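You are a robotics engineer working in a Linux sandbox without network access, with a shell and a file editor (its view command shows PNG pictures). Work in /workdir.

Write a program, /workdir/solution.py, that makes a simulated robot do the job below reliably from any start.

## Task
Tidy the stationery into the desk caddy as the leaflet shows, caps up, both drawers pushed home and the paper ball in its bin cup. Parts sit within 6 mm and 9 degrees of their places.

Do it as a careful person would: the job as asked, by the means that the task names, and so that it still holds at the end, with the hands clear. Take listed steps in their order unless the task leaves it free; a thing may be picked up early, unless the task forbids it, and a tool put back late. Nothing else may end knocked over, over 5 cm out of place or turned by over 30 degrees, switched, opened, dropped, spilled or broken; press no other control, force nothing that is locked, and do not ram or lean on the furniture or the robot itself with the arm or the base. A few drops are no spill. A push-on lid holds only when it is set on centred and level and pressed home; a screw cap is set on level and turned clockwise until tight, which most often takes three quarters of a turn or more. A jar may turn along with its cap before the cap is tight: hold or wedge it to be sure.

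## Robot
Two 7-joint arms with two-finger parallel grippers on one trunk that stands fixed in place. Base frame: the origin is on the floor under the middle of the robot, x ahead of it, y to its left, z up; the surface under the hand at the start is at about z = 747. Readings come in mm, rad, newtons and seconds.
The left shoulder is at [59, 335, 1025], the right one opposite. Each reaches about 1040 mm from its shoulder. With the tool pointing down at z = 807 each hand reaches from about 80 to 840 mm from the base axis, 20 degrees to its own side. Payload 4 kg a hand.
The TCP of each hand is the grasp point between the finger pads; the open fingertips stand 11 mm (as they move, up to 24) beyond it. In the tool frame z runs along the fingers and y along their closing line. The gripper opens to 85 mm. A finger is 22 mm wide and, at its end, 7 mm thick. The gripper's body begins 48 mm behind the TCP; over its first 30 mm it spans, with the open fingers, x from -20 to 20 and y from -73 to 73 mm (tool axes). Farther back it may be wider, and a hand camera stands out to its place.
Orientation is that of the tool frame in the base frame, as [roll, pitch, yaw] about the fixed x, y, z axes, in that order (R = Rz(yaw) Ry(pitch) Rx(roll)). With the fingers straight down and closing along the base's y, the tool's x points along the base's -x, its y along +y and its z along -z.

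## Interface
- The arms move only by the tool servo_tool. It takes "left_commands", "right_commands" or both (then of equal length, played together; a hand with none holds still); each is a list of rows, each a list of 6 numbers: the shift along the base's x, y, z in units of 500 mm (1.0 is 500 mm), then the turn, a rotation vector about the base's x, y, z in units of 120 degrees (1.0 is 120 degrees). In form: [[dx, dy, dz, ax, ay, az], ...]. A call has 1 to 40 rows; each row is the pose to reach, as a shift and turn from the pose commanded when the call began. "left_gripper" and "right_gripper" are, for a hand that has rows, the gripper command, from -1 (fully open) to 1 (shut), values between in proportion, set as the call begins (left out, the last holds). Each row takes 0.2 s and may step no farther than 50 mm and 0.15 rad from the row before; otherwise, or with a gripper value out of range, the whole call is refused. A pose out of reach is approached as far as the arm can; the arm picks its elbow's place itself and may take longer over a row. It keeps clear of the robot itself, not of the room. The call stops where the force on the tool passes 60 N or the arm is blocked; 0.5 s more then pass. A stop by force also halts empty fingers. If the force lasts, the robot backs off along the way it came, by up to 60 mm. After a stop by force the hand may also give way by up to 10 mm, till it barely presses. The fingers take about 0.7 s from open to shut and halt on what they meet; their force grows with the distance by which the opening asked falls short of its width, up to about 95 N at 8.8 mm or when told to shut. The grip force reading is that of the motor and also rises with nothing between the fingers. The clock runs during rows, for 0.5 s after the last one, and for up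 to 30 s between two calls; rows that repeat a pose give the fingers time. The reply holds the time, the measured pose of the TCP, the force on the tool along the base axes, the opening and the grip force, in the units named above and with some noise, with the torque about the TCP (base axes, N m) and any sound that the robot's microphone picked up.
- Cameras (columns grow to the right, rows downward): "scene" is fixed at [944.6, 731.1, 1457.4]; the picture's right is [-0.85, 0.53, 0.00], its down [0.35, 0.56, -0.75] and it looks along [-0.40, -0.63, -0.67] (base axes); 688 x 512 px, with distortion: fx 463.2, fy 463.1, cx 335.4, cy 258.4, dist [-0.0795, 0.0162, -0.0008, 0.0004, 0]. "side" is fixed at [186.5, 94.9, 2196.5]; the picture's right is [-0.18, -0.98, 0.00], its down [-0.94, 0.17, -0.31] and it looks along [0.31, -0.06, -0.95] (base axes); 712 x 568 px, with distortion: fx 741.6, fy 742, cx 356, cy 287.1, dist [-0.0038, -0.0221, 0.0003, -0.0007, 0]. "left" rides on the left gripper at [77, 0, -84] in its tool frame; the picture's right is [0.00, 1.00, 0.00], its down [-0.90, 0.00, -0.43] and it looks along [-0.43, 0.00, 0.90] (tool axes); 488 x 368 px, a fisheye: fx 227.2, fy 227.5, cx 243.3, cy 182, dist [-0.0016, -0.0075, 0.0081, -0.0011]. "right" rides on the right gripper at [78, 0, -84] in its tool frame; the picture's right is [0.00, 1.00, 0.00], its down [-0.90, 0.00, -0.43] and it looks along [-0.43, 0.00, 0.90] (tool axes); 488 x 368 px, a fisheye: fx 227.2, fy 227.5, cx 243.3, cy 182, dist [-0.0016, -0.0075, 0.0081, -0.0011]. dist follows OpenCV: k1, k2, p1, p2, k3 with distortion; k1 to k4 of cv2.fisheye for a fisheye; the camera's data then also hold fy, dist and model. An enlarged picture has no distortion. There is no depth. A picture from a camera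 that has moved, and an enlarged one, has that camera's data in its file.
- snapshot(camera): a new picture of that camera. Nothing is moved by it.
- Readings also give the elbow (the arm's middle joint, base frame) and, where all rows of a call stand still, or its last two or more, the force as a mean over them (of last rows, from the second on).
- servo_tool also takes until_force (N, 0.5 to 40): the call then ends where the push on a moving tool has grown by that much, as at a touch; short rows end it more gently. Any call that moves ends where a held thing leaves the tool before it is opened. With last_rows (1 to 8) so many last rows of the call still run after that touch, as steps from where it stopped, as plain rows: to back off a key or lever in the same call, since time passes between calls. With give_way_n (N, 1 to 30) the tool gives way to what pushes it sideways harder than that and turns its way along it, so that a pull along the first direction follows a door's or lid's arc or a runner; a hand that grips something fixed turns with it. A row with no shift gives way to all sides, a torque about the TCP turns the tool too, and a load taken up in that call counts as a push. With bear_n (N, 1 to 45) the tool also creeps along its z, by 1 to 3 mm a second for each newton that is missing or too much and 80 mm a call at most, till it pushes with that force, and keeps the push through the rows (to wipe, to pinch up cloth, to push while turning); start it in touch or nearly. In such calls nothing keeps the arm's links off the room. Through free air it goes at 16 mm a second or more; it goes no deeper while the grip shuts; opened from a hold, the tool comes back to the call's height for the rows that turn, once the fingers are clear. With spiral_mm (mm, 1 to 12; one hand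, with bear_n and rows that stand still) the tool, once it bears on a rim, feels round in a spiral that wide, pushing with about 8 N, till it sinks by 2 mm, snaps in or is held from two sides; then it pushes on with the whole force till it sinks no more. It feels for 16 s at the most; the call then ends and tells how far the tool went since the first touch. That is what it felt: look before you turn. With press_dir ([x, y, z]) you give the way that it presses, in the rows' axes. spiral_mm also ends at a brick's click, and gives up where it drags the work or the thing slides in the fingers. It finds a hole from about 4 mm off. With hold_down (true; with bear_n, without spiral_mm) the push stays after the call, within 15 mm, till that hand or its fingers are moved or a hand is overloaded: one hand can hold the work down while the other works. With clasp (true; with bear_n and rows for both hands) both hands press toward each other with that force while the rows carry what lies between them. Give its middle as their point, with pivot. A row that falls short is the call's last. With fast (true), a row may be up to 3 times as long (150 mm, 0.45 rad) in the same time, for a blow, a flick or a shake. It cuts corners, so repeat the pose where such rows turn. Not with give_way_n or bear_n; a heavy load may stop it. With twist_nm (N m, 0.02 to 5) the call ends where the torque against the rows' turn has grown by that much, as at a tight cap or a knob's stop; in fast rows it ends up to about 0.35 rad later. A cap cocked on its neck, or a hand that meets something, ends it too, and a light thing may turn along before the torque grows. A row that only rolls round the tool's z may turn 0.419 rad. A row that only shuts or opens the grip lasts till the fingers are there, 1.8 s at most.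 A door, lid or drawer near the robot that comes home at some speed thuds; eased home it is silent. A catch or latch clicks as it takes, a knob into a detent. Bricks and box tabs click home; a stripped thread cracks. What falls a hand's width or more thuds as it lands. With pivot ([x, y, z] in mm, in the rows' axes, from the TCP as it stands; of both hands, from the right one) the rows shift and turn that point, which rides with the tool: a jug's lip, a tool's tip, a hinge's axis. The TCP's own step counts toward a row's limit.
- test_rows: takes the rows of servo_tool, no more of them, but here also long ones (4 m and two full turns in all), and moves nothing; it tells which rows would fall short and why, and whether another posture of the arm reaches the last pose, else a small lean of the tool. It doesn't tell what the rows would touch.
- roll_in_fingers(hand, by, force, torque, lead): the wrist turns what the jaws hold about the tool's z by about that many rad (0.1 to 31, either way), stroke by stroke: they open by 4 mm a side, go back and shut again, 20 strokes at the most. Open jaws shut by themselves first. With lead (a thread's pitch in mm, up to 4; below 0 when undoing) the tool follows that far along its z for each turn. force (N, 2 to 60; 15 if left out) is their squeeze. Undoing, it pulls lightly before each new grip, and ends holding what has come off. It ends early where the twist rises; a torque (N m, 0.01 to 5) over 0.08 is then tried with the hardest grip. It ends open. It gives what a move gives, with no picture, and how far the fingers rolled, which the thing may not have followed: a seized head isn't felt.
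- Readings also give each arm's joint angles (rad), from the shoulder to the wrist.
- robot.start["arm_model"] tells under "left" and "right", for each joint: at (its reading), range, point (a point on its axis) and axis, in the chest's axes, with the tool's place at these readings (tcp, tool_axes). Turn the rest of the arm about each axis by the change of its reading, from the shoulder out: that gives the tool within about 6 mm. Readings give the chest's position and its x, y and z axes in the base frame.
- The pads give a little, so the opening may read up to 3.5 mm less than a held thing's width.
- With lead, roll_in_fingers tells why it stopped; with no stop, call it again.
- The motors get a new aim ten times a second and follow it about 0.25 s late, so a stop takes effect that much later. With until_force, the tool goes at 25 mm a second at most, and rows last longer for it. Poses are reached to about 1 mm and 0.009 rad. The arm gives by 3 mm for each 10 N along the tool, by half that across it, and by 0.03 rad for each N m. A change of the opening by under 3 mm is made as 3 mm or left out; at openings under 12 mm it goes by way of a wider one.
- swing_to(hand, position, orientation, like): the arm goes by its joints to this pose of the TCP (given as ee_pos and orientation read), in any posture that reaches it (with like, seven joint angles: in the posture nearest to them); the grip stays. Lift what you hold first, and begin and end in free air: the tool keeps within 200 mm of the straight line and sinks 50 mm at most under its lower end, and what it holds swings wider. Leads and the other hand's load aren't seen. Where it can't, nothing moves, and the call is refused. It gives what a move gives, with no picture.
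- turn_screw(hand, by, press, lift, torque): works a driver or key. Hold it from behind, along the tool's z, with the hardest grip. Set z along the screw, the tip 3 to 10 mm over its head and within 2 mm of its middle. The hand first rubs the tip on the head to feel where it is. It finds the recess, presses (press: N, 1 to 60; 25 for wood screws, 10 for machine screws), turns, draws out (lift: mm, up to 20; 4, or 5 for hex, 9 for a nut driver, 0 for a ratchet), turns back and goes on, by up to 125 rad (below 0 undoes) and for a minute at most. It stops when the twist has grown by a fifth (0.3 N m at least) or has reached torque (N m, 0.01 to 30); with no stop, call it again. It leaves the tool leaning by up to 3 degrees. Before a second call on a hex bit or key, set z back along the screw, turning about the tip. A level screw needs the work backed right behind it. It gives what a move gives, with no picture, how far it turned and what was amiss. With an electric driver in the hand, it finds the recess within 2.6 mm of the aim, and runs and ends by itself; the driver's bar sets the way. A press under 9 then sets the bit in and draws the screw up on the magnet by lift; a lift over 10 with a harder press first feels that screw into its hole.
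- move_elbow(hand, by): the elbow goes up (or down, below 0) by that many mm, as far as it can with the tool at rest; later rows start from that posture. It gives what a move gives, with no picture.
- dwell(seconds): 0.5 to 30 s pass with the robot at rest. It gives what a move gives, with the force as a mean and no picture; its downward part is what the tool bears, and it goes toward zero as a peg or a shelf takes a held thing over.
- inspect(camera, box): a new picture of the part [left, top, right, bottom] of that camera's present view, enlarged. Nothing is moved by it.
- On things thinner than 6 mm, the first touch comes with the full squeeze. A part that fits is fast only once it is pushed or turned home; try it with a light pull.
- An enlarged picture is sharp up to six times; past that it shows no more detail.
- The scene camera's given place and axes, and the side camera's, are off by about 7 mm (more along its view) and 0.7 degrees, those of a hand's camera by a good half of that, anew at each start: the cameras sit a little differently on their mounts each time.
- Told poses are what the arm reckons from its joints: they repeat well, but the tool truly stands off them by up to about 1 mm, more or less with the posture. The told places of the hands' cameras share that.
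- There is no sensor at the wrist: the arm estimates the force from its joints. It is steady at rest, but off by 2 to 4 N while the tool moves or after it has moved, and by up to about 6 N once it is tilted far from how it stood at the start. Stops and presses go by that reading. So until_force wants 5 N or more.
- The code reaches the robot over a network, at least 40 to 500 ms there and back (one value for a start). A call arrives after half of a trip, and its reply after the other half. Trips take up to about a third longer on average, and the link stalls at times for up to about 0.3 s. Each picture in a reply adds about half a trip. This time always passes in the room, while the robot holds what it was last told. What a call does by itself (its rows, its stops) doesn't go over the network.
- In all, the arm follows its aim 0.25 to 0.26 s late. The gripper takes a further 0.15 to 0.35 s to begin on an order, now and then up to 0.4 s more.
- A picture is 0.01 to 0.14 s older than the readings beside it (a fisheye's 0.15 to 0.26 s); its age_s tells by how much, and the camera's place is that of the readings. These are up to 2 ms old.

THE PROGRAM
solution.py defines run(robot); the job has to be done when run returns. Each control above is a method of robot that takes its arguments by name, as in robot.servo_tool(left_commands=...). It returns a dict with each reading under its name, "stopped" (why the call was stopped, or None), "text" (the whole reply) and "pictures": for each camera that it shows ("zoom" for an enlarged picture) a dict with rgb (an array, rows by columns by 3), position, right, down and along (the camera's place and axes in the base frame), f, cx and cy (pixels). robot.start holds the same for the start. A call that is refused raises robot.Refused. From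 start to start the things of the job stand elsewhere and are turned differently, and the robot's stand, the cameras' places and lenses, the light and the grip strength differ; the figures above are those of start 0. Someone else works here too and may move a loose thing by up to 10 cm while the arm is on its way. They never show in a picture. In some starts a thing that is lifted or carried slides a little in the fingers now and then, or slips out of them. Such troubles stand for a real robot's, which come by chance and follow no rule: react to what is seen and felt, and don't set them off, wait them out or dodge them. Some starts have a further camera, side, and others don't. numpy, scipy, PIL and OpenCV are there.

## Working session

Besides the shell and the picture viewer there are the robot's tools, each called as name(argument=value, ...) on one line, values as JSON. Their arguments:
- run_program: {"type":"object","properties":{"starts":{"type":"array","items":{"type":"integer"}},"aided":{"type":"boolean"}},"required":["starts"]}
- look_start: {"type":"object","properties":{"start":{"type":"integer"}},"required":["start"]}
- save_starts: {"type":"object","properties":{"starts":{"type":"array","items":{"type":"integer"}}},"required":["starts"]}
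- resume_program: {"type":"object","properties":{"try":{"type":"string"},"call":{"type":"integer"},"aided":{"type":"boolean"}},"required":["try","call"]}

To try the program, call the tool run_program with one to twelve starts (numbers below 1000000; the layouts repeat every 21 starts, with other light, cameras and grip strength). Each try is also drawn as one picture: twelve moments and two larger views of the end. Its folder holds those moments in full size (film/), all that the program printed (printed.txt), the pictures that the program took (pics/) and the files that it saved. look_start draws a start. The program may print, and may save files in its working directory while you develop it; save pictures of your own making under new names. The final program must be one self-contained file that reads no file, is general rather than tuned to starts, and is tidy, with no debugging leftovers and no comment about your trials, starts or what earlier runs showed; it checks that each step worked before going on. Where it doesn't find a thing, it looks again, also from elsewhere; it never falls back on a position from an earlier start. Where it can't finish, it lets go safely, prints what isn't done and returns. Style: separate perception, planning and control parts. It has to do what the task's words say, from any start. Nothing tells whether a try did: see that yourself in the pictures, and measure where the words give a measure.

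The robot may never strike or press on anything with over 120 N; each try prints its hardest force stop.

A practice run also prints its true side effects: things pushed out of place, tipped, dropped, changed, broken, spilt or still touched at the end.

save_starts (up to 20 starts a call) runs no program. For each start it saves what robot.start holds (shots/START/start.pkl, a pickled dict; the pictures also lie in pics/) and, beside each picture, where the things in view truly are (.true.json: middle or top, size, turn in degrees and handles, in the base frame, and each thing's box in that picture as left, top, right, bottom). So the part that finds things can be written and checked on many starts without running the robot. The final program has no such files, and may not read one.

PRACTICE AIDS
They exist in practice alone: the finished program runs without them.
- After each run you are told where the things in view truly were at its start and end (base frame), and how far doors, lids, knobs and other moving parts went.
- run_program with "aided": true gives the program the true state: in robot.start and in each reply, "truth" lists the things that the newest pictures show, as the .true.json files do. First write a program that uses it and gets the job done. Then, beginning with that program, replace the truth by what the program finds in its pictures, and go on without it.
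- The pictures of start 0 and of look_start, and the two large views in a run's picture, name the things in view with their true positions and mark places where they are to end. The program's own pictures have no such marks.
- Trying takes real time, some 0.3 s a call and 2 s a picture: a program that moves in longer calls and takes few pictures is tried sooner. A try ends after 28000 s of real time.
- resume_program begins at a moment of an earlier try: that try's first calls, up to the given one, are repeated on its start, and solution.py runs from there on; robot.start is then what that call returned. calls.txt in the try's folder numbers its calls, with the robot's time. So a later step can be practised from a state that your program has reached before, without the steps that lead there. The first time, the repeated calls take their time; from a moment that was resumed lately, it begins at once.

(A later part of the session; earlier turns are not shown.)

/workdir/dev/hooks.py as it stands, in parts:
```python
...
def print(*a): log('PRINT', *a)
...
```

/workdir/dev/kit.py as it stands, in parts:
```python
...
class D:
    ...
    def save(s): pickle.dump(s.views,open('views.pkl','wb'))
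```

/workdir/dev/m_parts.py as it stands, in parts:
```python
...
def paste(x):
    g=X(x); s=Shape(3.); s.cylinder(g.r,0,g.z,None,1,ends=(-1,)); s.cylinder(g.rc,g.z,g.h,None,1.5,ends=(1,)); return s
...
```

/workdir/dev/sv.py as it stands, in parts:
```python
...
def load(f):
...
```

```bash
cd /workdir && cat src/46_route.py && cat src/40_arm.py
```

```text
class Router:
    """Finds ways through free air, in joint space, for one arm and the balls that ride with its tool."""

    MARGIN = 20.0
    LEVERS = np.array([700, 750, 450, 550, 300, 380, 130])    # mm that the hand may move for a radian

    def __init__(self, arm, load, solids, level):
        self.arm, self.load, self.solids, self.level = arm, load, solids, level

    def _room(self, balls):
        return np.minimum(self.solids.clearance(balls, self.MARGIN + 1), balls[..., 2] - balls[..., 3] - self.level).min(-1)

    def room(self, joints):
        return self._room(self.arm.balls(joints, self.load))

    def hand_room(self, tools):
        return self._room(carried(tools, self.load))

    @classmethod
    def length(cls, first, second):
        return np.linalg.norm((second - first) * cls.LEVERS, axis=-1)

    def gate(self, tool):
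        """The pose straight above the tool's at which free air begins, or as near to that as is safe."""
        rises = np.arange(0, 121, 10.0)
        rooms = self.hand_room(shifted(np.broadcast_to(tool, (len(rises), 4, 4)), rises[:, None] * EZ))
        passable = np.minimum.accumulate(rooms) > min(rooms[0], 3.0) - 0.5
        return shifted(tool, rises[np.argmax(np.minimum(rooms, self.MARGIN) * passable - 0.02 * rises)] * EZ)

    def vias(self, start, goal, count, spread):
        """Postures in free air round the straight way, most of them higher and nearer to the shoulder."""
        rng = np.random.default_rng(count)
        joints = start + rng.uniform(-0.3, 1.3, (count, 1)).clip(0, 1) * (goal - start)
        joints += rng.normal(0, spread, joints.shape) * rng.random((count, 1))
        tools = self.arm.forward(joints)[0]
        inward = unit((self.arm.shoulder - tools[:, :3, 3]) * (1, 1, 0))
        shifts = rng.random((count, 1)) ** 2 * 200 * inward + rng.uniform(20, 260, (count, 1)) * EZ
        joints = self.arm.solve(shifted(tools, shifts), joints, 4)[0]
        joints = joints[np.isfinite(self.arm.strain(joints)) & (joints[:, 3] > 0.3)]
        return joints[self.room(joints) > self.MARGIN]

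    def route(self, start, goal):
        """The postures to pass from start to goal, the goal last; None if no way is found."""
        ends = np.array([start, goal])
        end_rooms = self.room(ends)

        def free(first, second):
            joints = np.linspace(first, second, int(self.length(first, second) / 16) + 3)
            near_ends = np.min(end_rooms - 1 + 0.1 * self.length(joints[:, None], ends), 1)
            need = np.minimum(near_ends, self.MARGIN - 1)
            return all(np.all(self.room(joints[pick]) > need[pick]) for pick in (slice(2, None, 5), slice(None)))

        if free(start, goal):
            return [goal]
        for count, spread in ((40, 0.1), (120, 0.9)):
            nodes = np.r_[ends, self.vias(start, goal, count, spread)]
            lengths = self.length(nodes[:, None], nodes) + 60
            known = np.zeros(lengths.shape, bool)
            for _ in range(3 * count):
                before = dijkstra(lengths, indices=1, return_predecessors=True)[1]
                if before[0] < 0:
                    break
                path = [0]
                while path[-1] != 1:
                    path.append(before[path[-1]])
                for a, b in zip(path, path[1:]):
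                    if not known[a, b] and not free(nodes[a], nodes[b]):
                        lengths[a, b] = lengths[b, a] = np.inf
                        break
                    known[a, b] = known[b, a] = True
                else:
                    return list(nodes[path[1:]])
        return None


SIGHT = turn(EY, np.radians(-6)) @ EZ     # the middle of what a hand camera sees past its fingers


def viewpoints(arm, centre, distances):
    """Tool poses (eyes, rolls, 4, 4) from which the arm's camera looks at a point, and those eyes."""
    azimuth, elevation, distance = grid(np.radians(np.arange(0, 360, 15)), np.radians((15, 28, 42, 57, 72, 85)), distances).T
    axes = turn(EZ, azimuth) @ turn(EY, -np.pi / 2 - elevation)
    eyes = centre - distance[:, None] * axes[:, :, 2]
    axes = axes[:, None] @ turn(EZ, np.radians(np.arange(0, 360, 45))) @ aligning(SIGHT, EZ)
    return frame(axes, eyes[:, None] - axes @ arm.camera[:3, 3]), eyes


def unlike(views, centre):
    """A wish for sights (unit vectors from a point to an eye) that differ from those of earlier views."""
    earlier = np.reshape([unit(view.eye - centre) for view in views], (-1, 3))
    return lambda sights: 3 * np.clip(1 - np.arccos(np.abs(sights @ earlier.T).clip(0, 1)) / 1.1, 0, 1).max(1, initial=0)


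def along_axis(axis, elevation):
    """A wish for sights from either end of a level axis, that many degrees above it."""
    level = unit(axis * (1, 1, 0))
    best = np.cos(np.radians(elevation)) * np.array([level, -level]) + np.sin(np.radians(elevation)) * EZ
    return lambda sights: 5 * (1 - np.max(sights @ best.T, 1))


def from_above(wish):
    return lambda sights: wish(sights) / 2 + 6 * (1 - sights[:, 2])


def across_grip(tool, own_sight):
    """A wish for the sights that tell most beside the holding hand's own: low, and along the line of the pads."""
    return lambda sights: along_axis(tool[:3, 1], 30)(sights) / 2 + 2 * (sights @ unit(own_sight)) ** 2
# ======================================================================================
# Planning
# ======================================================================================

def fingertip(width):
    """How far the fingertips stand beyond the TCP at an opening."""
    return 57.5 * np.sqrt(1 - ((np.asarray(width) / 2 - 5.7) / 57.5) ** 2) - 33.0


# Balls (x, y, z, radius) of a finger, from the middle of its pad's end, and of the hand, in the tool's frame.
FINGER = np.r_[as_balls(grid((-10.5, 10.5), (0.5, 7), [-0.5]), 0.5),
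               as_balls(grid((-7.25, 0, 7.25), [3.75], np.arange(-3.75, -35, -7.5)), 3.75),
               as_balls(grid([0], [7.5], (-13, -23, -33)), 7), as_balls(grid((-6, 6), [12], [-44]), 11)]
HAND = np.array([(0, 0, -69, 22), (0, -22, -90, 23), (0, 22, -90, 23), (-41, 0, -93, 21), (-41, 0, -112, 21),
                 (0, 0, -122, 42), (0, 0, -160, 42), (0, 0, -200, 44), (48, 0, -116, 20), (58, -26, -157, 33),
                 (58, 26, -157, 33), (0, 0, -250, 54), (78, 0, -99, 26), (0, 0, -309, 66)], float)
LOWEST = [0, 2, -2, -1]


def hand_balls(width):
    """Balls (..., n, 4) that cover a hand at the given openings, in the tool's frame."""
    width = np.minimum(width, 85.0)[..., None, None]
    pad = width / 2 * np.array([0, 1, 0, 0]) + fingertip(width) * np.array([0, 0, 1, 0])
    knuckle, hinge = pad + (0, 17, -53, 16), (0, 46, -79, 17) + width * np.array([0, 0.156, 0, 0])
    links = [knuckle + share * (hinge - knuckle) for share in (0, 0.33, 0.67, 1)]
    struts = [(1 - share) * (pad + (x, 9, -46, 9)) + share * np.array([x, 14, -58, 10])
              for x in (-11, 11) for share in (0, 0.5)]
    finger = np.concatenate([pad + FINGER, *links, *struts], -2)
    return np.concatenate([finger, finger * (1, -1, 1, 1), np.broadcast_to(HAND, width.shape[:-2] + HAND.shape)], -2)


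class Arm:
    """Kinematics of one arm: a ball-jointed shoulder and wrist with an elbow between them."""

    SWIVELS = np.radians([-40, -20, 0, 20, 40, 60])    # of the elbow, outward from straight up

    def __init__(self, side, start):
        model = start["arm_model"][side]
        chest = frame(np.array(start["chest axes"]).T, start["chest position"])
        self.side = side
        self.outward = 1 if side == "left" else -1
        self.low, self.high = np.array(model["range"]).T
        self.points = apply(chest, model["point"])
        self.axes = unit(np.array(model["axis"]) @ chest[:3, :3].T)
        tool_axes = Rotation.from_matrix(np.array(model["tool_axes"]).T).as_matrix()
        self.tool = chest @ frame(tool_axes, model["tcp"])
        self.tool, self.points, self.axes = self.forward(-np.array(model["at"]))
        self.signs = np.sign(self.axes[:, 1] + self.axes[:, 2])
        self.shoulder = self.points[1]
        self.upper, self.fore = np.diff(self.points[[1, 3, 5], 2])
        self.hand = self.tool[2, 3] - self.points[5, 2]
        self.reach = self.upper + self.fore - 6
        self.camera = inverse(told_pose(start, side)) @ camera_pose(start["pictures"][side])

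    def forward(self, joints):
        """Tool pose, and a point and the direction of each joint's axis, for joints (..., 7)."""
        joints = np.asarray(joints, float)
        rotation = np.broadcast_to(np.eye(3), joints.shape[:-1] + (3, 3))
        origin = np.zeros(joints.shape[:-1] + (3,))
        points, axes = [], []
        for i, (point, axis) in enumerate(zip(self.points, self.axes)):
            points.append(origin + rotation @ point)
            axes.append(rotation @ axis)
            rotation = rotation @ turn(axis, joints[..., i])
            origin = points[-1] - rotation @ point
        return frame(rotation, origin) @ self.tool, np.stack(points, -2), np.stack(axes, -2)

    def wrist(self, tools):
        return tools[..., :3, 3] - self.hand * tools[..., :3, 2]

    def postures(self, tools):
        """Nearly exact joint angles (n, postures, 7) for tool poses (n, 4, 4), and what each costs."""
        line = self.wrist(tools) - self.shoulder
        span = np.linalg.norm(line, axis=-1)
        along = line / span[:, None]
        up = unit(EZ - along * along[:, 2:])
        out = np.cross(up, along) * self.outward
        ahead = np.minimum((span ** 2 + self.upper ** 2 - self.fore ** 2) / (2 * span), self.upper - 1e-3)
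        radius = np.sqrt(self.upper ** 2 - ahead ** 2)
        swivel = self.SWIVELS[:, None]
        elbow = (along * ahead[:, None])[:, None] + radius[:, None, None] * (
            up[:, None] * np.cos(swivel) + out[:, None] * np.sin(swivel))
        upper, fore = unit(elbow), unit(line[:, None] - elbow)
        hinge = unit(np.cross(upper, fore))
        bend = np.arccos(np.clip(np.sum(upper * fore, -1), -1, 1))
        shoulder = np.stack([np.cross(hinge, upper), hinge, upper], -1)
        wrist = np.stack([np.cross(hinge, fore), hinge, fore], -2) @ (tools[:, None, :3, :3] @ self.tool[:3, :3].T)
        inner = np.concatenate([self._ball(shoulder, 1), bend[..., None]], -1)
        joints = np.concatenate([np.concatenate([inner, self._ball(wrist, b)], -1) for b in (1, -1)], 1) * self.signs
        cost = self.strain(joints) + np.tile(0.6 * (self.SWIVELS - 0.2) ** 2, 2)
        cost[span > self.reach] = np.inf
        return joints, cost

    @staticmethod
    def _ball(rotation, sign):
        """The z, y, z angles of a ball joint."""
        return np.stack([np.arctan2(sign * rotation[..., 1, 2], sign * rotation[..., 0, 2]),
                         sign * np.arccos(np.clip(rotation[..., 2, 2], -1, 1)),
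                         np.arctan2(sign * rotation[..., 2, 1], -sign * rotation[..., 2, 0])], -1)

    def strain(self, joints):
        """How awkward postures are: near a limit, stretched, with a straight wrist or a twisted shoulder."""
        room = np.minimum(joints - self.low, self.high - joints)
        cost = np.sum(4 * np.clip(0.5 - room, 0, None) ** 2, -1)
        cost += 8 * np.clip(0.35 - np.abs(joints[..., 5]), 0, None) ** 2
        cost += 4 * np.clip(0.75 - joints[..., 3], 0, None) ** 2
        cost += 0.3 * np.sum(np.clip(np.abs(joints[..., [0, 2, 4]]) - 1.5, 0, None) ** 2, -1)
        return np.where(room.min(-1) > 0.14, cost, np.inf)

    def solve(self, tools, joints, rounds=6):
        """Joint angles near `joints` that reach `tools` exactly, and whether they do within the limits."""
        joints = np.array(joints, float)
        for _ in range(rounds):
            now, points, axes = self.forward(joints)
            spin = Rotation.from_matrix((tools[..., :3, :3] @ np.swapaxes(now[..., :3, :3], -1, -2)).reshape(-1, 3, 3))
            miss = np.concatenate([(tools[..., :3, 3] - now[..., :3, 3]) / 300,
                                   spin.as_rotvec().reshape(joints.shape[:-1] + (3,))], -1)
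            slope = np.concatenate([np.cross(axes, now[..., None, :3, 3] - points) / 300, axes], -1)
            normal = np.swapaxes(slope, -1, -2) @ slope + 1e-4 * np.eye(6)
            joints += np.clip((slope @ np.linalg.solve(normal, miss[..., None]))[..., 0], -0.4, 0.4)
        room = np.minimum(joints - self.low, self.high - joints).min(-1)
        return joints, (np.abs(miss).max(-1) < 0.003) & (room > 0.06)

    def link_balls(self, joints):
        """The tool's pose and balls over the forearm and the outer half of the upper arm."""
        tool, points, _ = self.forward(joints)
        shoulder, elbow, wrist = (points[..., i:i + 1, :] for i in (1, 3, 5))
        shares = np.linspace(0, 0.8, 5)[:, None]
        return tool, as_balls(np.concatenate([elbow + 0.7 * shares[1:] * (shoulder - elbow),
                                              elbow + shares * (wrist - elbow)], -2), 64.0)

    def balls(self, joints, load):
        """Balls over the whole arm; `load` are those that ride with the tool."""
        tool, links = self.link_balls(joints)
        return np.concatenate([carried(tool, load), links], -2)

    def solids(self, joints, width):
        """The arm as a few coarse solids, for the other arm to keep clear of."""
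        tool, points, _ = self.forward(joints)
        half = width / 2 + 9
        solids = (block((-11, -half, -25), (11, half, fingertip(width))) + block((-20, -72, -100), (20, 72, -25))
                  + block((-55, -50, -185), (96, 50, -82)) + block((-52, -52, -360), (52, 52, -185), True)).placed(tool)
        for start, end in ((points[1], points[3]), (points[3], points[5])):
            link = block((-58, -58, -50), (58, 58, np.linalg.norm(end - start) + 50), True)
            solids += link.placed(frame(aligning(EZ, end - start), start))
        return solids
```

```bash
cd /workdir && cat src/60_hands.py
```

```text
# ======================================================================================
# Control
# ======================================================================================

SIDES = ("left", "right")
OTHER = dict(zip(SIDES, SIDES[::-1]))
HOLDING = 1.1    # N of grip force that tell of something between the fingers


class Hands:
    """The robot's arms, fingers and hand cameras."""

    LEAST_CHANGE = 3.0    # mm; the jaws don't follow a smaller change of their opening

    def __init__(self, robot):
        self.robot, self.reading = robot, robot.start
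        self.arms = {side: Arm(side, robot.start) for side in SIDES}
        self.cameras = {side: Camera(side) for side in SIDES}
        self.lenses = {side: robot.start["pictures"][side] for side in SIDES}
        self.aims = {side: self.pose(side) for side in SIDES}
        self.settled = True

    def pose(self, side):
        return told_pose(self.reading, side)

    def joints(self, side):
        return np.array(self.reading[side + "_joint angles"])

    def width(self, side):
        return self.reading[side + "_gripper_width"]

    def pinch(self, side):
        return self.reading[side + "_finger_force"]

    def eye(self, side):
        return (self.pose(side) @ self.arms[side].camera)[:3, 3]

    def balls(self, side):
        links = self.arms[side].link_balls(self.joints(side))[1]
        return np.r_[carried(self.pose(side), hand_balls(self.width(side))), links]

    def _command(self, control, **arguments):
        """Gives why the robot stopped short, if it did."""
        try:
            self.reading = control(**arguments)
        except self.robot.Refused as refusal:
            dev_refused(self, arguments, refusal)  #DEV
            raise Refusal(f"the robot refused a move: {refusal}") from None
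        self.settled = False
        dev_reply(self, control, arguments)  #DEV
        return self.reading["stopped"]

    def _aimed(self, side, target, stopped):
        """Reckons the commanded pose, which rows count from; the tool scatters round it by about a millimetre."""
        missed = step_between(target, self.pose(side))
        self.cameras[side].error = Unknown()
        self.aims[side] = nudged(target, missed * (1 if stopped or np.linalg.norm(missed[:3]) > 2 else 0.3))
        return stopped

    def swing(self, side, joints, tool):
        angles = Rotation.from_matrix(tool[:3, :3]).as_euler("xyz")
        return self._aimed(side, tool, self._command(self.robot.swing_to, hand=side, position=tool[:3, 3].tolist(),
                                                     orientation=angles.tolist(), like=joints.tolist()))

    def line(self, side, target, pace, force):
        """Moves the tool straight to a pose by `pace` mm a row, ending at a push of `force` N if one is given."""
        step = step_between(self.aims[side], target)
        count = min(int(max(np.linalg.norm(step[:3]), 150 * np.linalg.norm(step[3:])) / pace) + 1, 40)
        rows = np.linspace(0, 1, count + 1)[1:, None] * step / np.repeat([500, np.radians(120)], 3)
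        arguments = {side + "_commands": rows.tolist()} | ({"until_force": force} if force else {})
        return self._aimed(side, target, self._command(self.robot.servo_tool, **arguments))

    def grip(self, side, width):
        arguments = {side + "_commands": [[0.0] * 6], side + "_gripper": float(np.clip(1 - width / 42.5, -1, 1))}
        if self._command(self.robot.servo_tool, **arguments):
            self._command(self.robot.servo_tool, **arguments)
            self.aims[side] = self.pose(side)

    def pixels(self, side, points):
        """Where points appear in the whole fisheye picture."""
        lens = self.lenses[side]
        x, y, z = apply(inverse(self.pose(side) @ self.arms[side].camera), points).T
        angle = np.arctan2(np.hypot(x, y), z)
        return lens["f"] * angle[:, None] * unit(np.c_[x, y]) + (lens["cx"], lens["cy"])

    def in_sight(self, side, points):
        pixels = self.pixels(side, points)
        middle = np.array(self.lenses[side]["rgb"].shape[1::-1]) / 2
        return np.all(np.abs(pixels - middle) < np.minimum(middle - 4, 200), 1)

    def picture(self, side, box, distance):
        """An enlarged view of a box of the fisheye picture, for things about that far away."""
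        if not self.settled:
            self._command(self.robot.dwell, seconds=0.5)
            self.settled = True
        reply = self.robot.inspect(camera=side, box=[int(edge) for edge in box])
        dev_picture(reply)  #DEV
        balls = np.concatenate([self.balls(each) for each in SIDES])
        return View(reply["pictures"]["zoom"], self.pose(side), self.cameras[side], balls, distance)

    def zoom(self, side, points):
        """An enlarged view of the points from where the hand is."""
        size = np.array(self.lenses[side]["rgb"].shape[1::-1])
        pixels = self.pixels(side, points).clip(np.maximum(size / 2 - 200, 0), np.minimum(size / 2 + 200, size))
        half = np.clip(np.ptp(pixels, axis=0).max() / 2 + 6, 38, size.min() / 2 - 10)
        middle = ((pixels.min(0) + pixels.max(0)) / 2).clip(half, size - half)
        return self.picture(side, np.r_[middle - half, middle + half], np.linalg.norm(points.mean(0) - self.eye(side)))


class Mover:
    """Moves the hands clear of the things on the desk and of each other, and keeps track of what is held."""

    STRIDE = 0.9    # rad of a joint in one swing, so that the arm keeps to the planned way

    def __init__(self, hands, desk):
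        self.hands, self.desk = hands, desk
        self.hold = None

    def holds(self, side):
        return self.hold is not None and self.hold.side == side

    def router(self, side, apart=0.0):
        """A router for one arm that keeps `apart` mm further off the other one; None leaves that one out."""
        hands, load, away = self.hands, hand_balls(self.hands.width(side)), []
        if self.holds(side):
            load, away = np.r_[load, self.hold.part.skin(self.hold.inside)], [self.hold.part]
        solids = self.desk.obstacles(*away)
        if apart is not None:
            other = OTHER[side]
            solids += hands.arms[other].solids(hands.joints(other), hands.width(other)).placed(np.eye(4), 1, apart)
        return Router(hands.arms[side], load, solids, self.desk.level)

    def _move(self, move, side, *arguments):
        """Makes a move, with which the held part rides along unless it leaves the fingers; gives what stopped it."""
        for _ in range(2):
            before = self.hands.pose(side)
            stopped = move(side, *arguments)
            if self.holds(side):
                self.hold.part.pose = self.hands.pose(side) @ self.hold.inside
                self.check_hold(step_between(self.hands.pose(side), before)[:3] / 2)
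            if not stopped or "left the tool" not in stopped:
                break
        return stopped

    def check_hold(self, back=np.zeros(3)):
        """Gives the held part up as lost, about that far back on its way, if the fingers no longer feel it."""
        hold = self.hold
        if self.hands.pinch(hold.side) < HOLDING:
            self.hold, hold.part.pose = None, shifted(hold.part.pose, back)
            hold.part.lose()
            self.hands.grip(hold.side, hold.width + 2 * GAP)
            raise Setback(f"the {hold.part.kind.name} slipped out of the fingers")

    def line(self, side, target, pace=15.0, force=None, within=2.5):
        """Moves straight to a pose and makes good what is missed of it; gives whether a touch ended the move."""
        for _ in range(3):
            stopped = self._move(self.hands.line, side, target, pace, force)
            if stopped and not force:
                raise Setback(f"the {side} arm was stopped: {stopped}")
            distance, angle = gap(self.hands.pose(side), target)
            if stopped or distance + angle < within:
                return bool(stopped)
        if distance + angle > within + 3:
            raise Setback(f"the {side} hand fell {distance:.0f} mm short")
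        return False

    def rise(self, side):
        """Lifts the hand into free air."""
        gate = self.router(side).gate(self.hands.pose(side))
        if gap(gate, self.hands.pose(side))[0] > 1:
            self.line(side, gate, within=4)

    def follow(self, side, route, tool):
        """Swings through the postures of a route that ends with the tool at a pose; gives False if that is refused."""
        for via in route:
            stride, start = self.STRIDE, self.hands.joints(side)
            while start is not via:
                count = int(np.abs(via - start).max() / stride) + 1
                joints = via if count == 1 else start + (via - start) / count
                pose = tool if joints is route[-1] else self.hands.arms[side].forward(joints)[0]
                try:
                    if stopped := self._move(self.hands.swing, side, joints, pose):
                        raise Setback(f"the {side} arm was stopped: {stopped}")
                    start = joints
                except Refusal:
                    if stride < self.STRIDE:
                        return False
                    stride /= 3
        return True

    def travel(self, side, tools, joints, apart=0.0, tries=3):
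        """Goes to the first of some tool poses, each with a rough posture, that it finds a way to."""
        self.rise(side)
        router = self.router(side)
        joints, exact = self.hands.arms[side].solve(tools, joints)
        rooms = self.router(side, apart).room(joints)
        roomy = rooms > np.minimum(self.router(side, None).hand_room(tools) - 1, Router.MARGIN - 5)
        for i in np.flatnonzero(exact & roomy)[:tries]:
            route = router.route(self.hands.joints(side), joints[i])
            if route and self.follow(side, route, tools[i]):
                return True
        return False

    def go(self, side, poses):
        """Goes to the first of the tool poses, in a posture from which straight moves lead through the others."""
        arm = self.hands.arms[side]
        gate = self.router(side, None).gate(poses[0])
        joints, costs = arm.postures(np.array([gate, *poses]))
        links = self.router(side, None).solids.clearance(arm.link_balls(joints)[1], 20).min((0, 2))
        costs = np.r_[costs[:1].clip(0, 6), costs[1:]].max(0) + 0.5 * np.ptp(joints, axis=0).max(-1) ** 2
        costs += Router.length(self.hands.joints(side), joints[0]) / 2500 + 0.1 * (20 - links)
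        order = np.argsort(costs)[:np.count_nonzero(costs < costs.min() + 2.5)]
        gates = np.broadcast_to(gate, (len(order), 4, 4))
        if not len(order) or not self.travel(side, gates[:1], joints[0, order[:1]], 60):
            if not self.holds(OTHER[side]):
                self.park(OTHER[side], gate)
            if not len(order) or not self.travel(side, gates, joints[0, order]):
                raise Setback(f"no way for the {side} hand")
        if gap(gate, poses[0])[0] > 1:
            self.line(side, poses[0])

    def park(self, side, busy=None):
        """Takes a hand up and out to its own side, away from a tool pose where the other one will work."""
        arm = self.hands.arms[side]
        places = grid((260, 360, 460), arm.outward * np.array([330, 450, 560]), self.desk.level + np.array([330, 450]))
        tools = frame(np.diag([1.0, -1, -1]), places)
        free = self.router(side, None).hand_room(tools) > Router.MARGIN
        places, tools = places[free], tools[free]
        joints, costs = arm.postures(tools)
        costs += Router.length(self.hands.joints(side), joints) / 2500
        if busy is not None:
            costs += np.clip(600 - np.linalg.norm(places[:, :2] - busy[:2, 3], axis=1), 0, None)[:, None] / 40
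        place, posture = np.unravel_index(np.argsort(costs, None)[:np.count_nonzero(np.isfinite(costs))], costs.shape)
        if not self.travel(side, tools[place], joints[place, posture]):
            raise Setback(f"no way to park the {side} hand")

    def hidden(self, points, eyes, sides, sought):
        """Which points the arms of those sides, or things other than the sought ones, hide from each eye."""
        solids = self.desk.solids(*sought, grow=-1)
        balls = np.concatenate([self.hands.balls(side) for side in sides])
        return np.reshape([solids.hides(points, eye) | balls_hide(balls, points, eye) for eye in eyes], (-1, len(points)))

    def unseen(self, side, points, *sought):
        """The share of the points that a hand's camera can't see from where it is."""
        return np.mean(self.hidden(points, [self.hands.eye(side)], SIDES, sought)[0] | ~self.hands.in_sight(side, points))

    def face(self, points, sought, wish, sides, distances, staying):
        """Brings the camera of one of the hands to see the points on the sought things; gives its side.

        `wish` rates sights from the points to an eye; `staying` is what it costs to look from where a hand is.
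        """
        hands, centre, options = self.hands, (points.min(0) + points.max(0)) / 2, []

        def merit(eyes, hidden):
            return 6 * hidden + np.linalg.norm(eyes - centre, axis=1) / 220 + wish(unit(eyes - centre))

        for side in sides:
            arm = hands.arms[side]
            options.append((merit(hands.eye(side)[None], self.unseen(side, points, *sought))[0] + staying, side, None, None))
            tools, eyes = viewpoints(arm, centre, distances)
            joints, costs = arm.postures(tools.reshape(-1, 4, 4))
            costs = 0.5 * costs + Router.length(hands.joints(side), joints) / 1300 + 0.5
            router = self.router(side, 35)
            useful = np.isfinite(costs).reshape(len(eyes), -1).any(1)
            useful &= router.solids.clearance(as_balls(eyes, 25.0)) > Router.MARGIN
            merits = np.full(len(eyes), np.inf)
            merits[useful] = merit(eyes[useful], self.hidden(points, eyes[useful], [OTHER[side]], sought).mean(1))
            costs += np.repeat(merits, tools.shape[1])[:, None]
            best = np.argsort(costs, None)[:min(700, np.count_nonzero(np.isfinite(costs)))]
            pose, posture = np.unravel_index(best, costs.shape)
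            roomy = router.room(joints[pose, posture]) > Router.MARGIN
            options += [(costs[i, j], side, tools.reshape(-1, 4, 4)[i], joints[i, j])
                        for i, j in zip(pose[roomy][:12], posture[roomy])]
        for _, side, tool, joints in sorted(options, key=lambda option: option[0]):
            if tool is None or self.travel(side, tool[None], joints[None]):
                return side
```

```bash
cd /workdir && cat src/80_job.py
```

```text
def backed(tool, distance=BACK_OFF):
    return shifted(tool, -distance * tool[:3, 2])


class Tidier:
    """Puts the parts away one by one, checking each step and trying again after a setback."""

    TOUCH = 8.0    # N at which a careful move ends
    TRIES = 8
    ROUNDS = 3
    PATIENCE = 3600.0  #DEV
    #FINAL PATIENCE = 5400.0    # s, after which no further try is begun

    def __init__(self, robot):
        self.hands, self.desk = Hands(robot), Desk()
        self.mover = Mover(self.hands, self.desk)
        self.scout = Scout(self.hands, self.mover, self.desk)
        self.planner = Planner(self.hands.arms, self.desk)

    def tidy(self):
        if not dev_resume(self) and not self.persist(self.scout.explore):  #DEV
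        #FINAL if not self.persist(self.scout.explore):
            return
        for _ in range(self.ROUNDS):
            for part in self.desk.parts:
                if not part.seated:
                    if dev_skip(part): continue  #DEV
                    dev_checkpoint(self, part)  #DEV
                    self.persist(self.put_away, part)
            self.let_go()
            self.persist(self.scout.review)
            if not [name for name in self.undone() if name in CONFIG.get('only', [name])]: return  #DEV
            if not self.undone():
                return

    def undone(self):
        return [part.kind.name for part in self.desk.parts if not part.seated]

    def persist(self, step, *arguments):
        """Tries a step until it works, and gives whether it did; before each try, finds again what has strayed."""
        for _ in range(self.TRIES):
            if self.hands.reading["time_s"] > self.PATIENCE:
                raise Setback("too many setbacks")
            try:
                self.scout.recall()
                step(*arguments)
                return True
            except Setback as setback:
                dev_note('SETBACK', arguments[0] if arguments else None, str(setback))  #DEV
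                print(f"Setback: {setback}")
        return False

    def put_away(self, part):
        desk, scout, mover = self.desk, self.scout, self.mover
        if mover.hold and not (mover.hold.part is part and self.planner.plan(part, self.planner.seats(part), mover.hold)[0]):
            self.let_go()
        if not mover.hold:
            scout.recall()
            scout.locate(part)
            scout.audit(part)
        if mover.hold or not (desk.at_home(part) or desk.in_bay(part)):
            if not mover.hold:
                self.clear_way(part)
            self.bring(part, lambda: self.planner.seats(part))
            if not part.kind.slides:
                part.pose = shifted(part.pose, -desk.offset(part)[0] * desk.way(part))
                scout.locate(part)
        if desk.in_bay(part):
            self.push_home(part)
        dev_note('DONE' if desk.at_home(part) else 'NOT HOME', part, np.round(desk.offset(part), 1))  #DEV
        if not desk.settle(part):
            raise Setback(f"the {part.kind.name} isn't home")

    def clear_way(self, part):
        """Moves aside the loose parts that keep a part from its seat, and the caddy if that isn't enough."""
        blockers = self.planner.blockers(part)
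        if blockers is None:
            self.move_caddy()
            self.scout.locate(part)
            blockers = self.planner.blockers(part) or []
        self.set_aside(blockers, self.desk.footprint(self.desk.caddy.pose) + part.solids())

    def set_aside(self, parts, room):
        for part in parts:
            dev_note('blocker', part)  #DEV
            self.scout.locate(part)
            self.bring(part, lambda: self.planner.rests(part, room))

    def move_caddy(self):
        """Drags the caddy by its cup to where the hands can work on it."""
        hands, mover, caddy = self.hands, self.mover, self.desk.caddy
        self.scout.locate(caddy)
        path = self.planner.haul()
        dev_note('HAUL', caddy, step_between(path[0], path[-1]) * [1, 1, 1, 57, 57, 57])  #DEV
        if sum(gap(path[0], path[-1])) < 1:
            raise Setback("the caddy stands well, but a part can't be got into it")
        self.set_aside(*self.planner.swept(path))
        side, grip = self.planner.handle(path)
        with self.fingers_round(caddy, side, path @ grip, CUP_WALL):
            hands.grip(side, 0)
            for tool in path[1:] @ grip:
                stuck = mover.line(side, shifted(tool, EZ), 6, 3 * self.TOUCH)
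                caddy.pose = shifted(hands.pose(side), -EZ) @ inverse(grip)
                self.desk.follow_caddy()
                if stuck:
                    break
        self.open_and_back(side, CUP_WALL)
        self.scout.locate(caddy)
        dev_note('HAULED', caddy, step_between(path[-1], caddy.pose) * [1, 1, 1, 57, 57, 57])  #DEV

    def bring(self, part, goals):
        """Takes a part to one of the stops that `goals` lists, by way of the desk if need be."""
        for _ in range(10):
            reaches, cost = self.planner.plan(part, goals(), self.mover.hold)
            dev_plan(part, reaches, cost)  #DEV
            if not reaches:
                raise Setback(f"no way to move the {part.kind.name}")
            if not self.mover.hold:
                self.take(part, reaches[0])
            elif self.put(reaches[0]) and len(reaches) == 1:
                return
        raise Setback(f"the {part.kind.name} won't come to its place")

    @contextmanager
    def fingers_round(self, thing, side, tools, width):
        """Brings open fingers round a thing at the first of some tool poses; a setback there takes them away again."""
        grip = inverse(thing.pose) @ tools[0]
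        self.mover.rise(side)
        self.hands.grip(side, width + 2 * GAP)
        self.mover.go(side, [backed(tools[0]), *tools])
        pose = self.scout.glance(thing, side)
        if pose is None:
            raise Setback(f"the {thing.kind.name} isn't where it was")
        thing.pose = pose
        try:
            if self.mover.line(side, pose @ grip, 4, self.TOUCH, 1.5):
                raise Setback(f"the fingers met something at the {thing.kind.name}")
            yield
        except Setback:
            self.open_and_back(side, width)
            raise

    def open_and_back(self, side, width):
        self.mover.hold = None
        self.hands.grip(side, width + 2 * GAP)
        self.mover.line(side, backed(self.hands.pose(side)), 8)

    def take(self, part, reach):
        hands, side, rise = self.hands, reach.side, reach.stop.lane[-1]
        with self.fingers_round(part, side, [reach.tool, shifted(reach.tool, rise)], reach.width):
            self.close(side, reach.width, part.kind)
        self.mover.hold = Hold(side, part, inverse(hands.pose(side)) @ part.pose, reach.width)
        self.mover.line(side, shifted(hands.pose(side), rise), 10)
        self.scout.measure_held()

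    def close(self, side, width, kind):
        """Closes the fingers on a part of that width, no harder than it takes to hold it."""
        for last, short in zip((-2 * GAP, *kind.squeezes), kind.squeezes):
            if short - last < self.hands.LEAST_CHANGE:
                self.hands.grip(side, width + self.hands.LEAST_CHANGE)
            self.hands.grip(side, width - short)
            if self.hands.pinch(side) > kind.firm:
                break
        if self.hands.pinch(side) < 2 * HOLDING or self.hands.width(side) > width + 4:
            raise Setback(f"the fingers didn't close on the {kind.name} as they should")

    def put(self, reach):
        """Carries the held part to a stop and lets go; gives False if it has slid so that the plan no longer fits."""
        mover, hold, stop = self.mover, self.mover.hold, reach.stop
        goal = reach.tool @ hold.inside
        in_caddy = inverse(self.desk.caddy.pose) @ goal
        mover.go(hold.side, [*(shifted(reach.tool, offset) for offset in stop.lane[::-1]), backed(reach.tool)])
        if slid(self.scout.measure_held(True, stop.out is not None)):
            return False
        if stop.out is None:
            mover.line(hold.side, shifted(goal, 4 * EZ) @ inverse(hold.inside), 4, self.TOUCH)
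            mover.line(hold.side, shifted(goal, -0.5 * EZ) @ inverse(hold.inside), 1, self.TOUCH)
        else:
            inserted = False
            try:
                inserted = not slid(gap(goal, self.desk.caddy.pose @ in_caddy)) and self.insert(in_caddy, stop)
            finally:
                if mover.hold and not inserted:
                    self.draw_out()
            if not inserted:
                return False
        self.open_and_back(hold.side, hold.width)
        return True

    def insert(self, goal, stop):
        """Leads the held part to a pose in the caddy's frame under the eyes of both cameras; gives whether it got there."""
        mover, desk, hold = self.mover, self.desk, self.mover.hold
        part = hold.part
        depth = part.kind.depth * part.scale - stop.out

        def advance(short, pace, force=self.TOUCH):
            target = shifted(desk.caddy.pose @ goal, short * desk.way(part))
            return mover.line(hold.side, target @ inverse(hold.inside), pace, force)

        def watch():
            """How far the part is short of its goal and beside its way, and whether it has slid."""
            slide = self.scout.measure_held(True, True)
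            miss = part.pose[:3, 3] - (desk.caddy.pose @ goal)[:3, 3]
            dev_note('miss', None, round(miss @ desk.way(part) - depth, 1), step_between(desk.caddy.pose @ goal, part.pose) * [1, 1, 1, 57, 57, 57])  #DEV
            return miss @ desk.way(part), np.linalg.norm(np.cross(miss, desk.way(part))), slid(slide)

        if part.kind.slides:
            advance(depth + 14, 5)
            watch()
        for _ in range(5):
            advance(depth + 3, 4)
            _, beside, has_slid = watch()
            if has_slid:
                return False
            if beside > 0.4 * max(part.kind.leeway, 4):
                continue
            advance(max(depth - 7, 0), 1.5)
            short = watch()[0]
            dev_note('entered' if short < depth - 3 else 'JAM', None, round(short - depth, 1))  #DEV
            if short < depth - 3:
                if short > 5:
                    advance(4, 4)
                advance(-0.5, 1)
                return depth < 15 or watch()[0] < max(part.kind.leeway, 4, depth - 35)
            advance(depth + 5, 5, None)
        return False

    def draw_out(self):
        """Takes the held part straight back from its seat until it is clear of the caddy."""
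        side, part = self.mover.hold.side, self.mover.hold.part
        length = part.kind.depth * part.scale + 14 - self.desk.offset(part)[0]
        if length > 2:
            self.mover.line(side, shifted(self.hands.pose(side), length * self.desk.way(part)), 6)

    def let_go(self):
        """Sets down what is held: at a free place if there is a way to one, else straight below the hand."""
        mover = self.mover
        with suppress(Setback):
            if mover.hold:
                part = mover.hold.part
                self.bring(part, lambda: self.planner.rests(part))
        with suppress(Setback):
            if mover.hold:
                drop = mover.hold.part.solids().bounds()[0][2] - self.desk.level + 1
                mover.line(mover.hold.side, shifted(self.hands.pose(mover.hold.side), -drop * EZ), 4, self.TOUCH)
        if mover.hold:
            mover.hold.part.lose()
            self.open_and_back(mover.hold.side, mover.hold.width)

    def withdraw(self):
        """Leaves the hands empty and clear of everything."""
        with suppress(Setback):
            self.let_go()
        for side in SIDES:
            with suppress(Setback):
                self.mover.park(side, self.desk.caddy.pose)

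    def push_home(self, drawer):
        """Pushes a drawer in by its knob with the shut fingers, till it is seen to be at its stop."""
        mover, desk = self.mover, self.desk
        for past in (2.0, 3.0, 4.5):
            stroke, way = desk.offset(drawer)[0] + 12, desk.way(drawer)
            cost, side, tool = self.planner.push(drawer, stroke)
            if not np.isfinite(cost):
                raise Setback(f"no room to push the {drawer.kind.name}")
            mover.rise(side)
            self.hands.grip(side, 0)
            mover.go(side, [shifted(tool, stroke * way), tool])
            if not mover.line(side, shifted(tool, 3 * way), 4, self.TOUCH):
                mover.line(side, shifted(tool, -past * way), 0.8, 1.5 * self.TOUCH)
            out = (self.hands.pose(side) - tool)[:3, 3] @ way
            drawer.pose = desk.seat(drawer, max(out, 0))
            mover.line(side, shifted(tool, (out + 14) * way), 8)
            mover.rise(side)
            self.scout.measure_drawer(drawer)
            if drawer.seated or not desk.in_bay(drawer):
                return


def slid(slide):
    return slide[0] > 3.5 or slide[1] > 5


def run(robot):
    tidier = Tidier(robot)
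    try:
        tidier.tidy()
    except Setback as setback:
        print(f"Giving up: {setback}")
    finally:
        tidier.withdraw()
        undone = tidier.undone()
        print("Not done: " + ", ".join(undone) if undone else "All parts are in the caddy.")
```

View /workdir/start0/pics/000_scene.png

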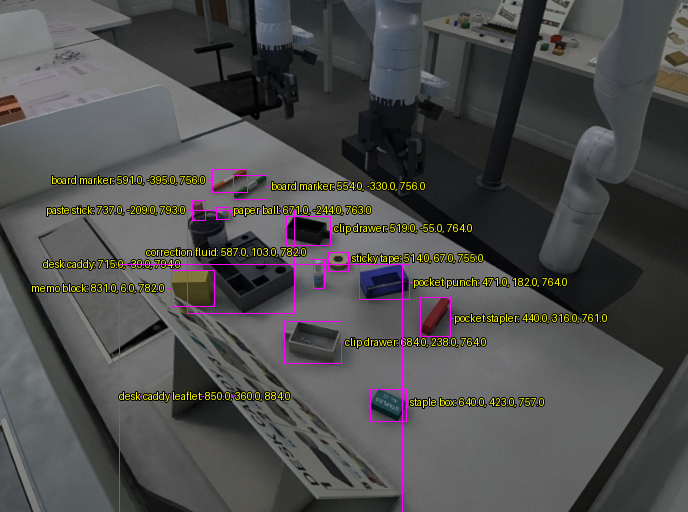

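```bash
cd /workdir && ls keep | tail -12; ls keep/025_start78 | head -20; grep -n "" keep/025_start78/calls.txt | sed -n 806,820p | cut -c1-400; ls shots/15 shots/15/pics; cat shots/15/pics/000_scene.json; cat shots/15/pics/000_side.json
```

```text
017_start66
017_start67
017_start69
017_start79
024_start68
024_start71
025_start70
025_start72
025_start73
025_start75
025_start78
025_start80
calls.txt
film
film.png
log.txt
pics
printed.txt
solution.py
state0164.pkl
state0292.pkl
state0415.pkl
state0472.pkl
state0527.pkl
state0585.pkl
state0650.pkl
state0707.pkl
state0769.pkl
state0869.pkl
state0922.pkl
state0981.pkl
v0088_cal.jpg
806:806 1467.7 s servo_tool
807:807 1469.5 s servo_tool
808:808 1471.0 s servo_tool
809:809 1473.2 s servo_tool
810:810 1474.8 s servo_tool
811:811 1476.0 s servo_tool
812:812 1478.8 s swing_to
813:813 1482.4 s swing_to
814:814 1485.9 s swing_to
815:815 1487.8 s swing_to
816:816 1489.4 s dwell
817:817 1489.7 s inspect
818:818 1492.8 s swing_to
819:819 1495.4 s swing_to
820:820 1496.7 s dwell
shots/15:
pics
start.pkl

shots/15/pics:
000_left.json
000_left.png
000_left.true.json
000_right.json
000_right.png
000_right.true.json
000_scene.json
000_scene.png
000_scene.true.json
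000_side.json
000_side.png
000_side.true.json
{"position": [1079.9, -218.4, 1738.2], "right": [0.2586, 0.966, 0.0], "down": [0.8295, -0.222, -0.5124], "along": [-0.495, 0.1325, -0.8587], "f": 507.6, "cx": 335.4, "cy": 258.4, "fy": 507.4, "dist": [-0.0795, 0.0162, -0.0008, 0.0004, 0], "model": "radial", "age_s": 0.102}{"position": [347.7, 548.8, 1665.3], "right": [-0.9446, -0.3283, 0.0], "down": [-0.2687, 0.773, -0.5747], "along": [0.1887, -0.5428, -0.8184], "f": 642.2, "cx": 356.0, "cy": 287.1, "fy": 642.7, "dist": [-0.0038, -0.0221, 0.0003, -0.0007, 0], "model": "radial", "age_s": 0.115}
```

```bash
cd /workdir && grep -n "blocked" -B12 -A12 keep/025_start78/log.txt | cut -c1-260 | head -80
```

```text
601- 803   1463    swing r [557.8 -33.6 919.7] qerr 0.04 perr 0.2 0.0 
602- 805   1464 held stapler 0.78 [-0.59 -0.05  0.48  0.49  0.05  0.31] False | err [-0.72  0.23 -0.2 ] dyaw 26 tilt 89
603- 806   1468    line  l 11 [  0.73   0.2  -41.58] [520.5 113.4 836.3] F [0.1, 2.7, 1.5] w 20.5 18.2  
604- 807   1470    line  l 5 [-0.01 -0.06 -4.43] [520.4 113.3 832.7] F [0.8, 2.1, 0.7] w 20.5 18.8  
605- 808   1471    line  l 1 [0. 0. 0.] [520.4 113.3 832.8] F [0.8, 2.1, 1.5] w 29.7 0.0 29.8 
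606- 809   1473    line  l 7 [-0.05 55.08  0.44] [520.4 168.7 832.4] F [-0.3, 1.7, 1.7] w 29.7 0.0  
607- 809   1473 plan stapler 0.6 r15/w20@[520.  88. 850.] > r15/w20@[ 551. -123.  857.]out0 rt 1364
608- 810   1475    line  r 1 [0. 0. 0.] [557.8 -33.6 919.7] F [-1.1, -3.2, -2.6] w 29.7 0.1 29.8 
609- 811   1476    line  l 2 [-0.09 -0.22 19.92] [520.4 168.2 853. ] F [-0.1, 1.8, 0.0] w 29.7 0.2  
610- 812   1479    swing l [ 725.6  260.3 1031.5] qerr 0.02 perr 0.4 0.1 
611- 813   1482    swing l [ 829.9  552.5 1294.8] qerr 0.08 perr 0.5 0.1 
612- 814   1486    swing l [ 615.   705.3 1448.4] qerr 0.06 perr 66.2 4.9 
613: 815   1488    swing l [ 584.7  704.3 1461.5] qerr 0.81 perr 275.4 0.8 stopped (left hand): the arm was blocked; the commanded pose is now the measured one
614: 815   1488 SETBACK stapler the left arm was stopped: stopped (left hand): the arm was blocked; the commanded pose is now the measured one | err [ -0.16   0.06 -45.17] dyaw 134 tilt 89
615: 815   1488 PRINT Setback: the left arm was stopped: stopped (left hand): the arm was blocked; the commanded pose is now the measured one
616- 818   1493    swing r [515.8  15.5 891. ] qerr 0.0 perr 0.6 0.0 
617- 819   1495    swing r [535.   84.5 962.4] qerr 0.03 perr 0.2 0.1 
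618- 821   1497 examine stapler True [(0.75)] | err [-1.    0.84  0.58] dyaw 179 tilt 90
619- 822   1497 glance paper ball 0.64 2.7 0.0 | err [-2.31  0.45 -0.13] dyaw 84 tilt 0
620- 822   1497 plan stapler 0.6 r15/w20@[520.  88. 850.] > r15/w20@[ 551. -123.  857.]out0 rt 1380
621- 823   1499    line  r 1 [0. 0. 0.] [535.   84.3 962.1] F [-0.3, 0.4, 0.0] w 29.7 0.2 29.8 
622- 824   1502    swing r [533.6  82.8 945.1] qerr 0.04 perr 0.5 0.0 
623- 825   1505    swing r [530.9  81.4 930.3] qerr 0.05 perr 0.4 0.1 
624- 826   1509    swing r [527.2  79.3 918.6] qerr 0.03 perr 0.6 0.1 
625- 827   1512    swing r [523.3  77.5 909.6] qerr 0.05 perr 0.3 0.0 
626- 828   1515    swing r [520.   73.4 903.4] qerr 0.03 perr 0.6 0.0 
627- 830   1516 glance stapler 0.85 0.9 0.3 | err [-1.    0.84  0.58] dyaw 179 tilt 90
```

```bash
cd /workdir && ls keep/025_start78/pics | head; ls keep/025_start78/film; ls runs | tail; cat keep/025_start78/pics/000_scene.json; echo; cat keep/025_start78/pics/000_side.json; echo; python3 - <<'E'
import json,glob
for s in range(0,40):
    out=[]
    for c in ('scene','side'):
        try: out.append(json.load(open(f'shots/{s}/pics/000_{c}.json'))['position'])
        except Exception as e: out.append(None)
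    print(s,out)
E
```

```text
000_left.json
000_left.png
000_right.json
000_right.png
000_scene.json
000_scene.png
000_side.json
000_side.png
008_zoom.json
008_zoom.png
00_0s.png
01_50s.png
02_110s.png
03_160s.png
04_287s.png
05_450s.png
06_693s.png
07_899s.png
08_1107s.png
09_1293s.png
10_1592s.png
11_1909s.png
023_start78
023_start80
024_start68
024_start71
025_start70
025_start72
025_start73
025_start75
025_start78
025_start80
{"position": [93.3, -881.8, 1425.3], "right": [0.8058, -0.5921, 0.0], "down": [-0.3164, -0.4307, -0.8452], "along": [0.5005, 0.6811, -0.5344], "f": 614.9, "cx": 335.4, "cy": 258.4, "fy": 614.7, "dist": [-0.0795, 0.0162, -0.0008, 0.0004, 0], "model": "radial", "age_s": 0.059}
{"position": [692.3, -752.2, 1678.0], "right": [0.9304, 0.3665, 0.0], "down": [0.2979, -0.7562, -0.5826], "along": [-0.2135, 0.5421, -0.8127], "f": 517.2, "cx": 356.0, "cy": 287.1, "fy": 517.5, "dist": [-0.0038, -0.0221, 0.0003, -0.0007, 0], "model": "radial", "age_s": 0.061}
0 [[944.6, 731.1, 1457.4], [186.5, 94.9, 2196.5]]
1 [[176.4, 657.3, 1472.2], [1243.7, 427.2, 1472.1]]
2 [[133.0, 644.3, 1384.9], [1012.6, -753.9, 1384.6]]
3 [[1136.0, -513.2, 1521.7], [89.7, -1309.0, 1947.1]]
4 [[450.6, 457.0, 1581.7], [1314.4, -38.9, 1972.8]]
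5 [[1310.0, 204.5, 1543.2], [-48.1, -763.5, 1473.2]]
6 [[110.8, -777.1, 1435.3], [813.4, 486.8, 1710.0]]
7 [[856.6, -518.8, 1658.1], [295.2, -778.7, 1920.3]]
8 [[294.5, -691.3, 1445.3], [901.4, -632.2, 1445.3]]
9 [[240.5, -1139.6, 1809.5], [1299.4, 330.8, 1594.3]]
10 [[412.9, -762.5, 1399.5], [263.8, -1405.2, 1756.0]]
11 [[282.9, 749.5, 1612.8], [1225.4, -246.4, 1612.6]]
12 [[294.8, -627.6, 1537.1], [1164.0, 519.6, 1536.6]]
13 [[1198.2, 387.3, 1478.4], [149.4, 632.4, 1595.1]]
14 [[915.1, 325.8, 1686.3], [210.3, -889.2, 1511.8]]
15 [[1079.9, -218.4, 1738.2], [347.7, 548.8, 1665.3]]
16 [[1104.5, 479.4, 1584.5], [32.7, 672.9, 1417.8]]
17 [[458.7, 497.5, 1618.9], [1290.4, -166.4, 1619.0]]
18 [[1075.1, -564.2, 1587.0], [379.1, -933.7, 1185.6]]
19 [[176.3, 683.6, 1557.0], [953.6, 474.7, 1717.5]]
20 [[1229.1, 421.5, 1465.4], [203.7, 288.7, 2147.8]]
21 [[888.9, -451.1, 1710.3], [-45.4, -938.6, 2225.6]]
22 [[1146.3, -252.7, 1655.0], [32.0, 628.9, 1920.3]]
23 [[498.2, 582.2, 1624.2], [933.4, -701.1, 1516.1]]
24 [[1028.8, 401.2, 1693.4], [12.3, 665.6, 1409.3]]
25 [[719.8, -977.2, 1405.1], [-243.7, -1364.5, 1796.1]]
26 [[1012.8, -845.8, 1509.8], [-500.0, -1646.3, 2266.9]]
27 [[1067.5, 589.6, 1443.7], [205.2, 591.0, 1616.7]]
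28 [[1355.1, 7.6, 1491.0], [218.1, -659.3, 1490.3]]
29 [[1214.2, 50.3, 1585.9], [504.5, -616.1, 1585.8]]
30 [[180.4, 609.0, 1670.6], [128.3, -1606.4, 1803.5]]
31 [[875.7, -624.9, 1551.6], [-116.3, -1626.4, 2163.4]]
32 [[1089.8, 311.6, 1744.2], [124.8, 344.5, 2193.9]]
33 [[-61.7, 701.5, 1510.9], [1086.7, -132.2, 1678.6]]
34 [[747.4, 655.3, 1608.9], [171.0, 194.8, 2204.9]]
35 [[922.0, -652.9, 1652.1], [-398.7, -1876.0, 2029.6]]
36 [[815.3, -740.4, 1643.5], [-132.7, 417.5, 2003.9]]
37 [[954.3, -690.6, 1423.9], [-135.7, -835.1, 2238.6]]
38 [[221.6, 568.7, 1401.2], [1263.3, -534.5, 1510.7]]
39 [[280.9, -1076.0, 1672.4], [1121.2, -985.5, 1672.2]]
```

```bash
cd /workdir && python3 - <<'E'
from PIL import Image
a=Image.open('keep/025_start78/pics/000_scene.png').convert('RGB');b=Image.open('keep/025_start78/pics/000_left.png').convert('RGB');c=Image.open('keep/025_start78/film/10_1592s.png').convert('RGB')
print(a.size,b.size,c.size)
W=Image.new('RGB',(a.width+c.width,max(a.height,c.height)+b.height));W.paste(a,(0,0));W.paste(c,(a.width,0));W.paste(b,(0,max(a.height,c.height)));W.save('my/a.png')
E
```

```text
(688, 512) (488, 368) (640, 400)
```

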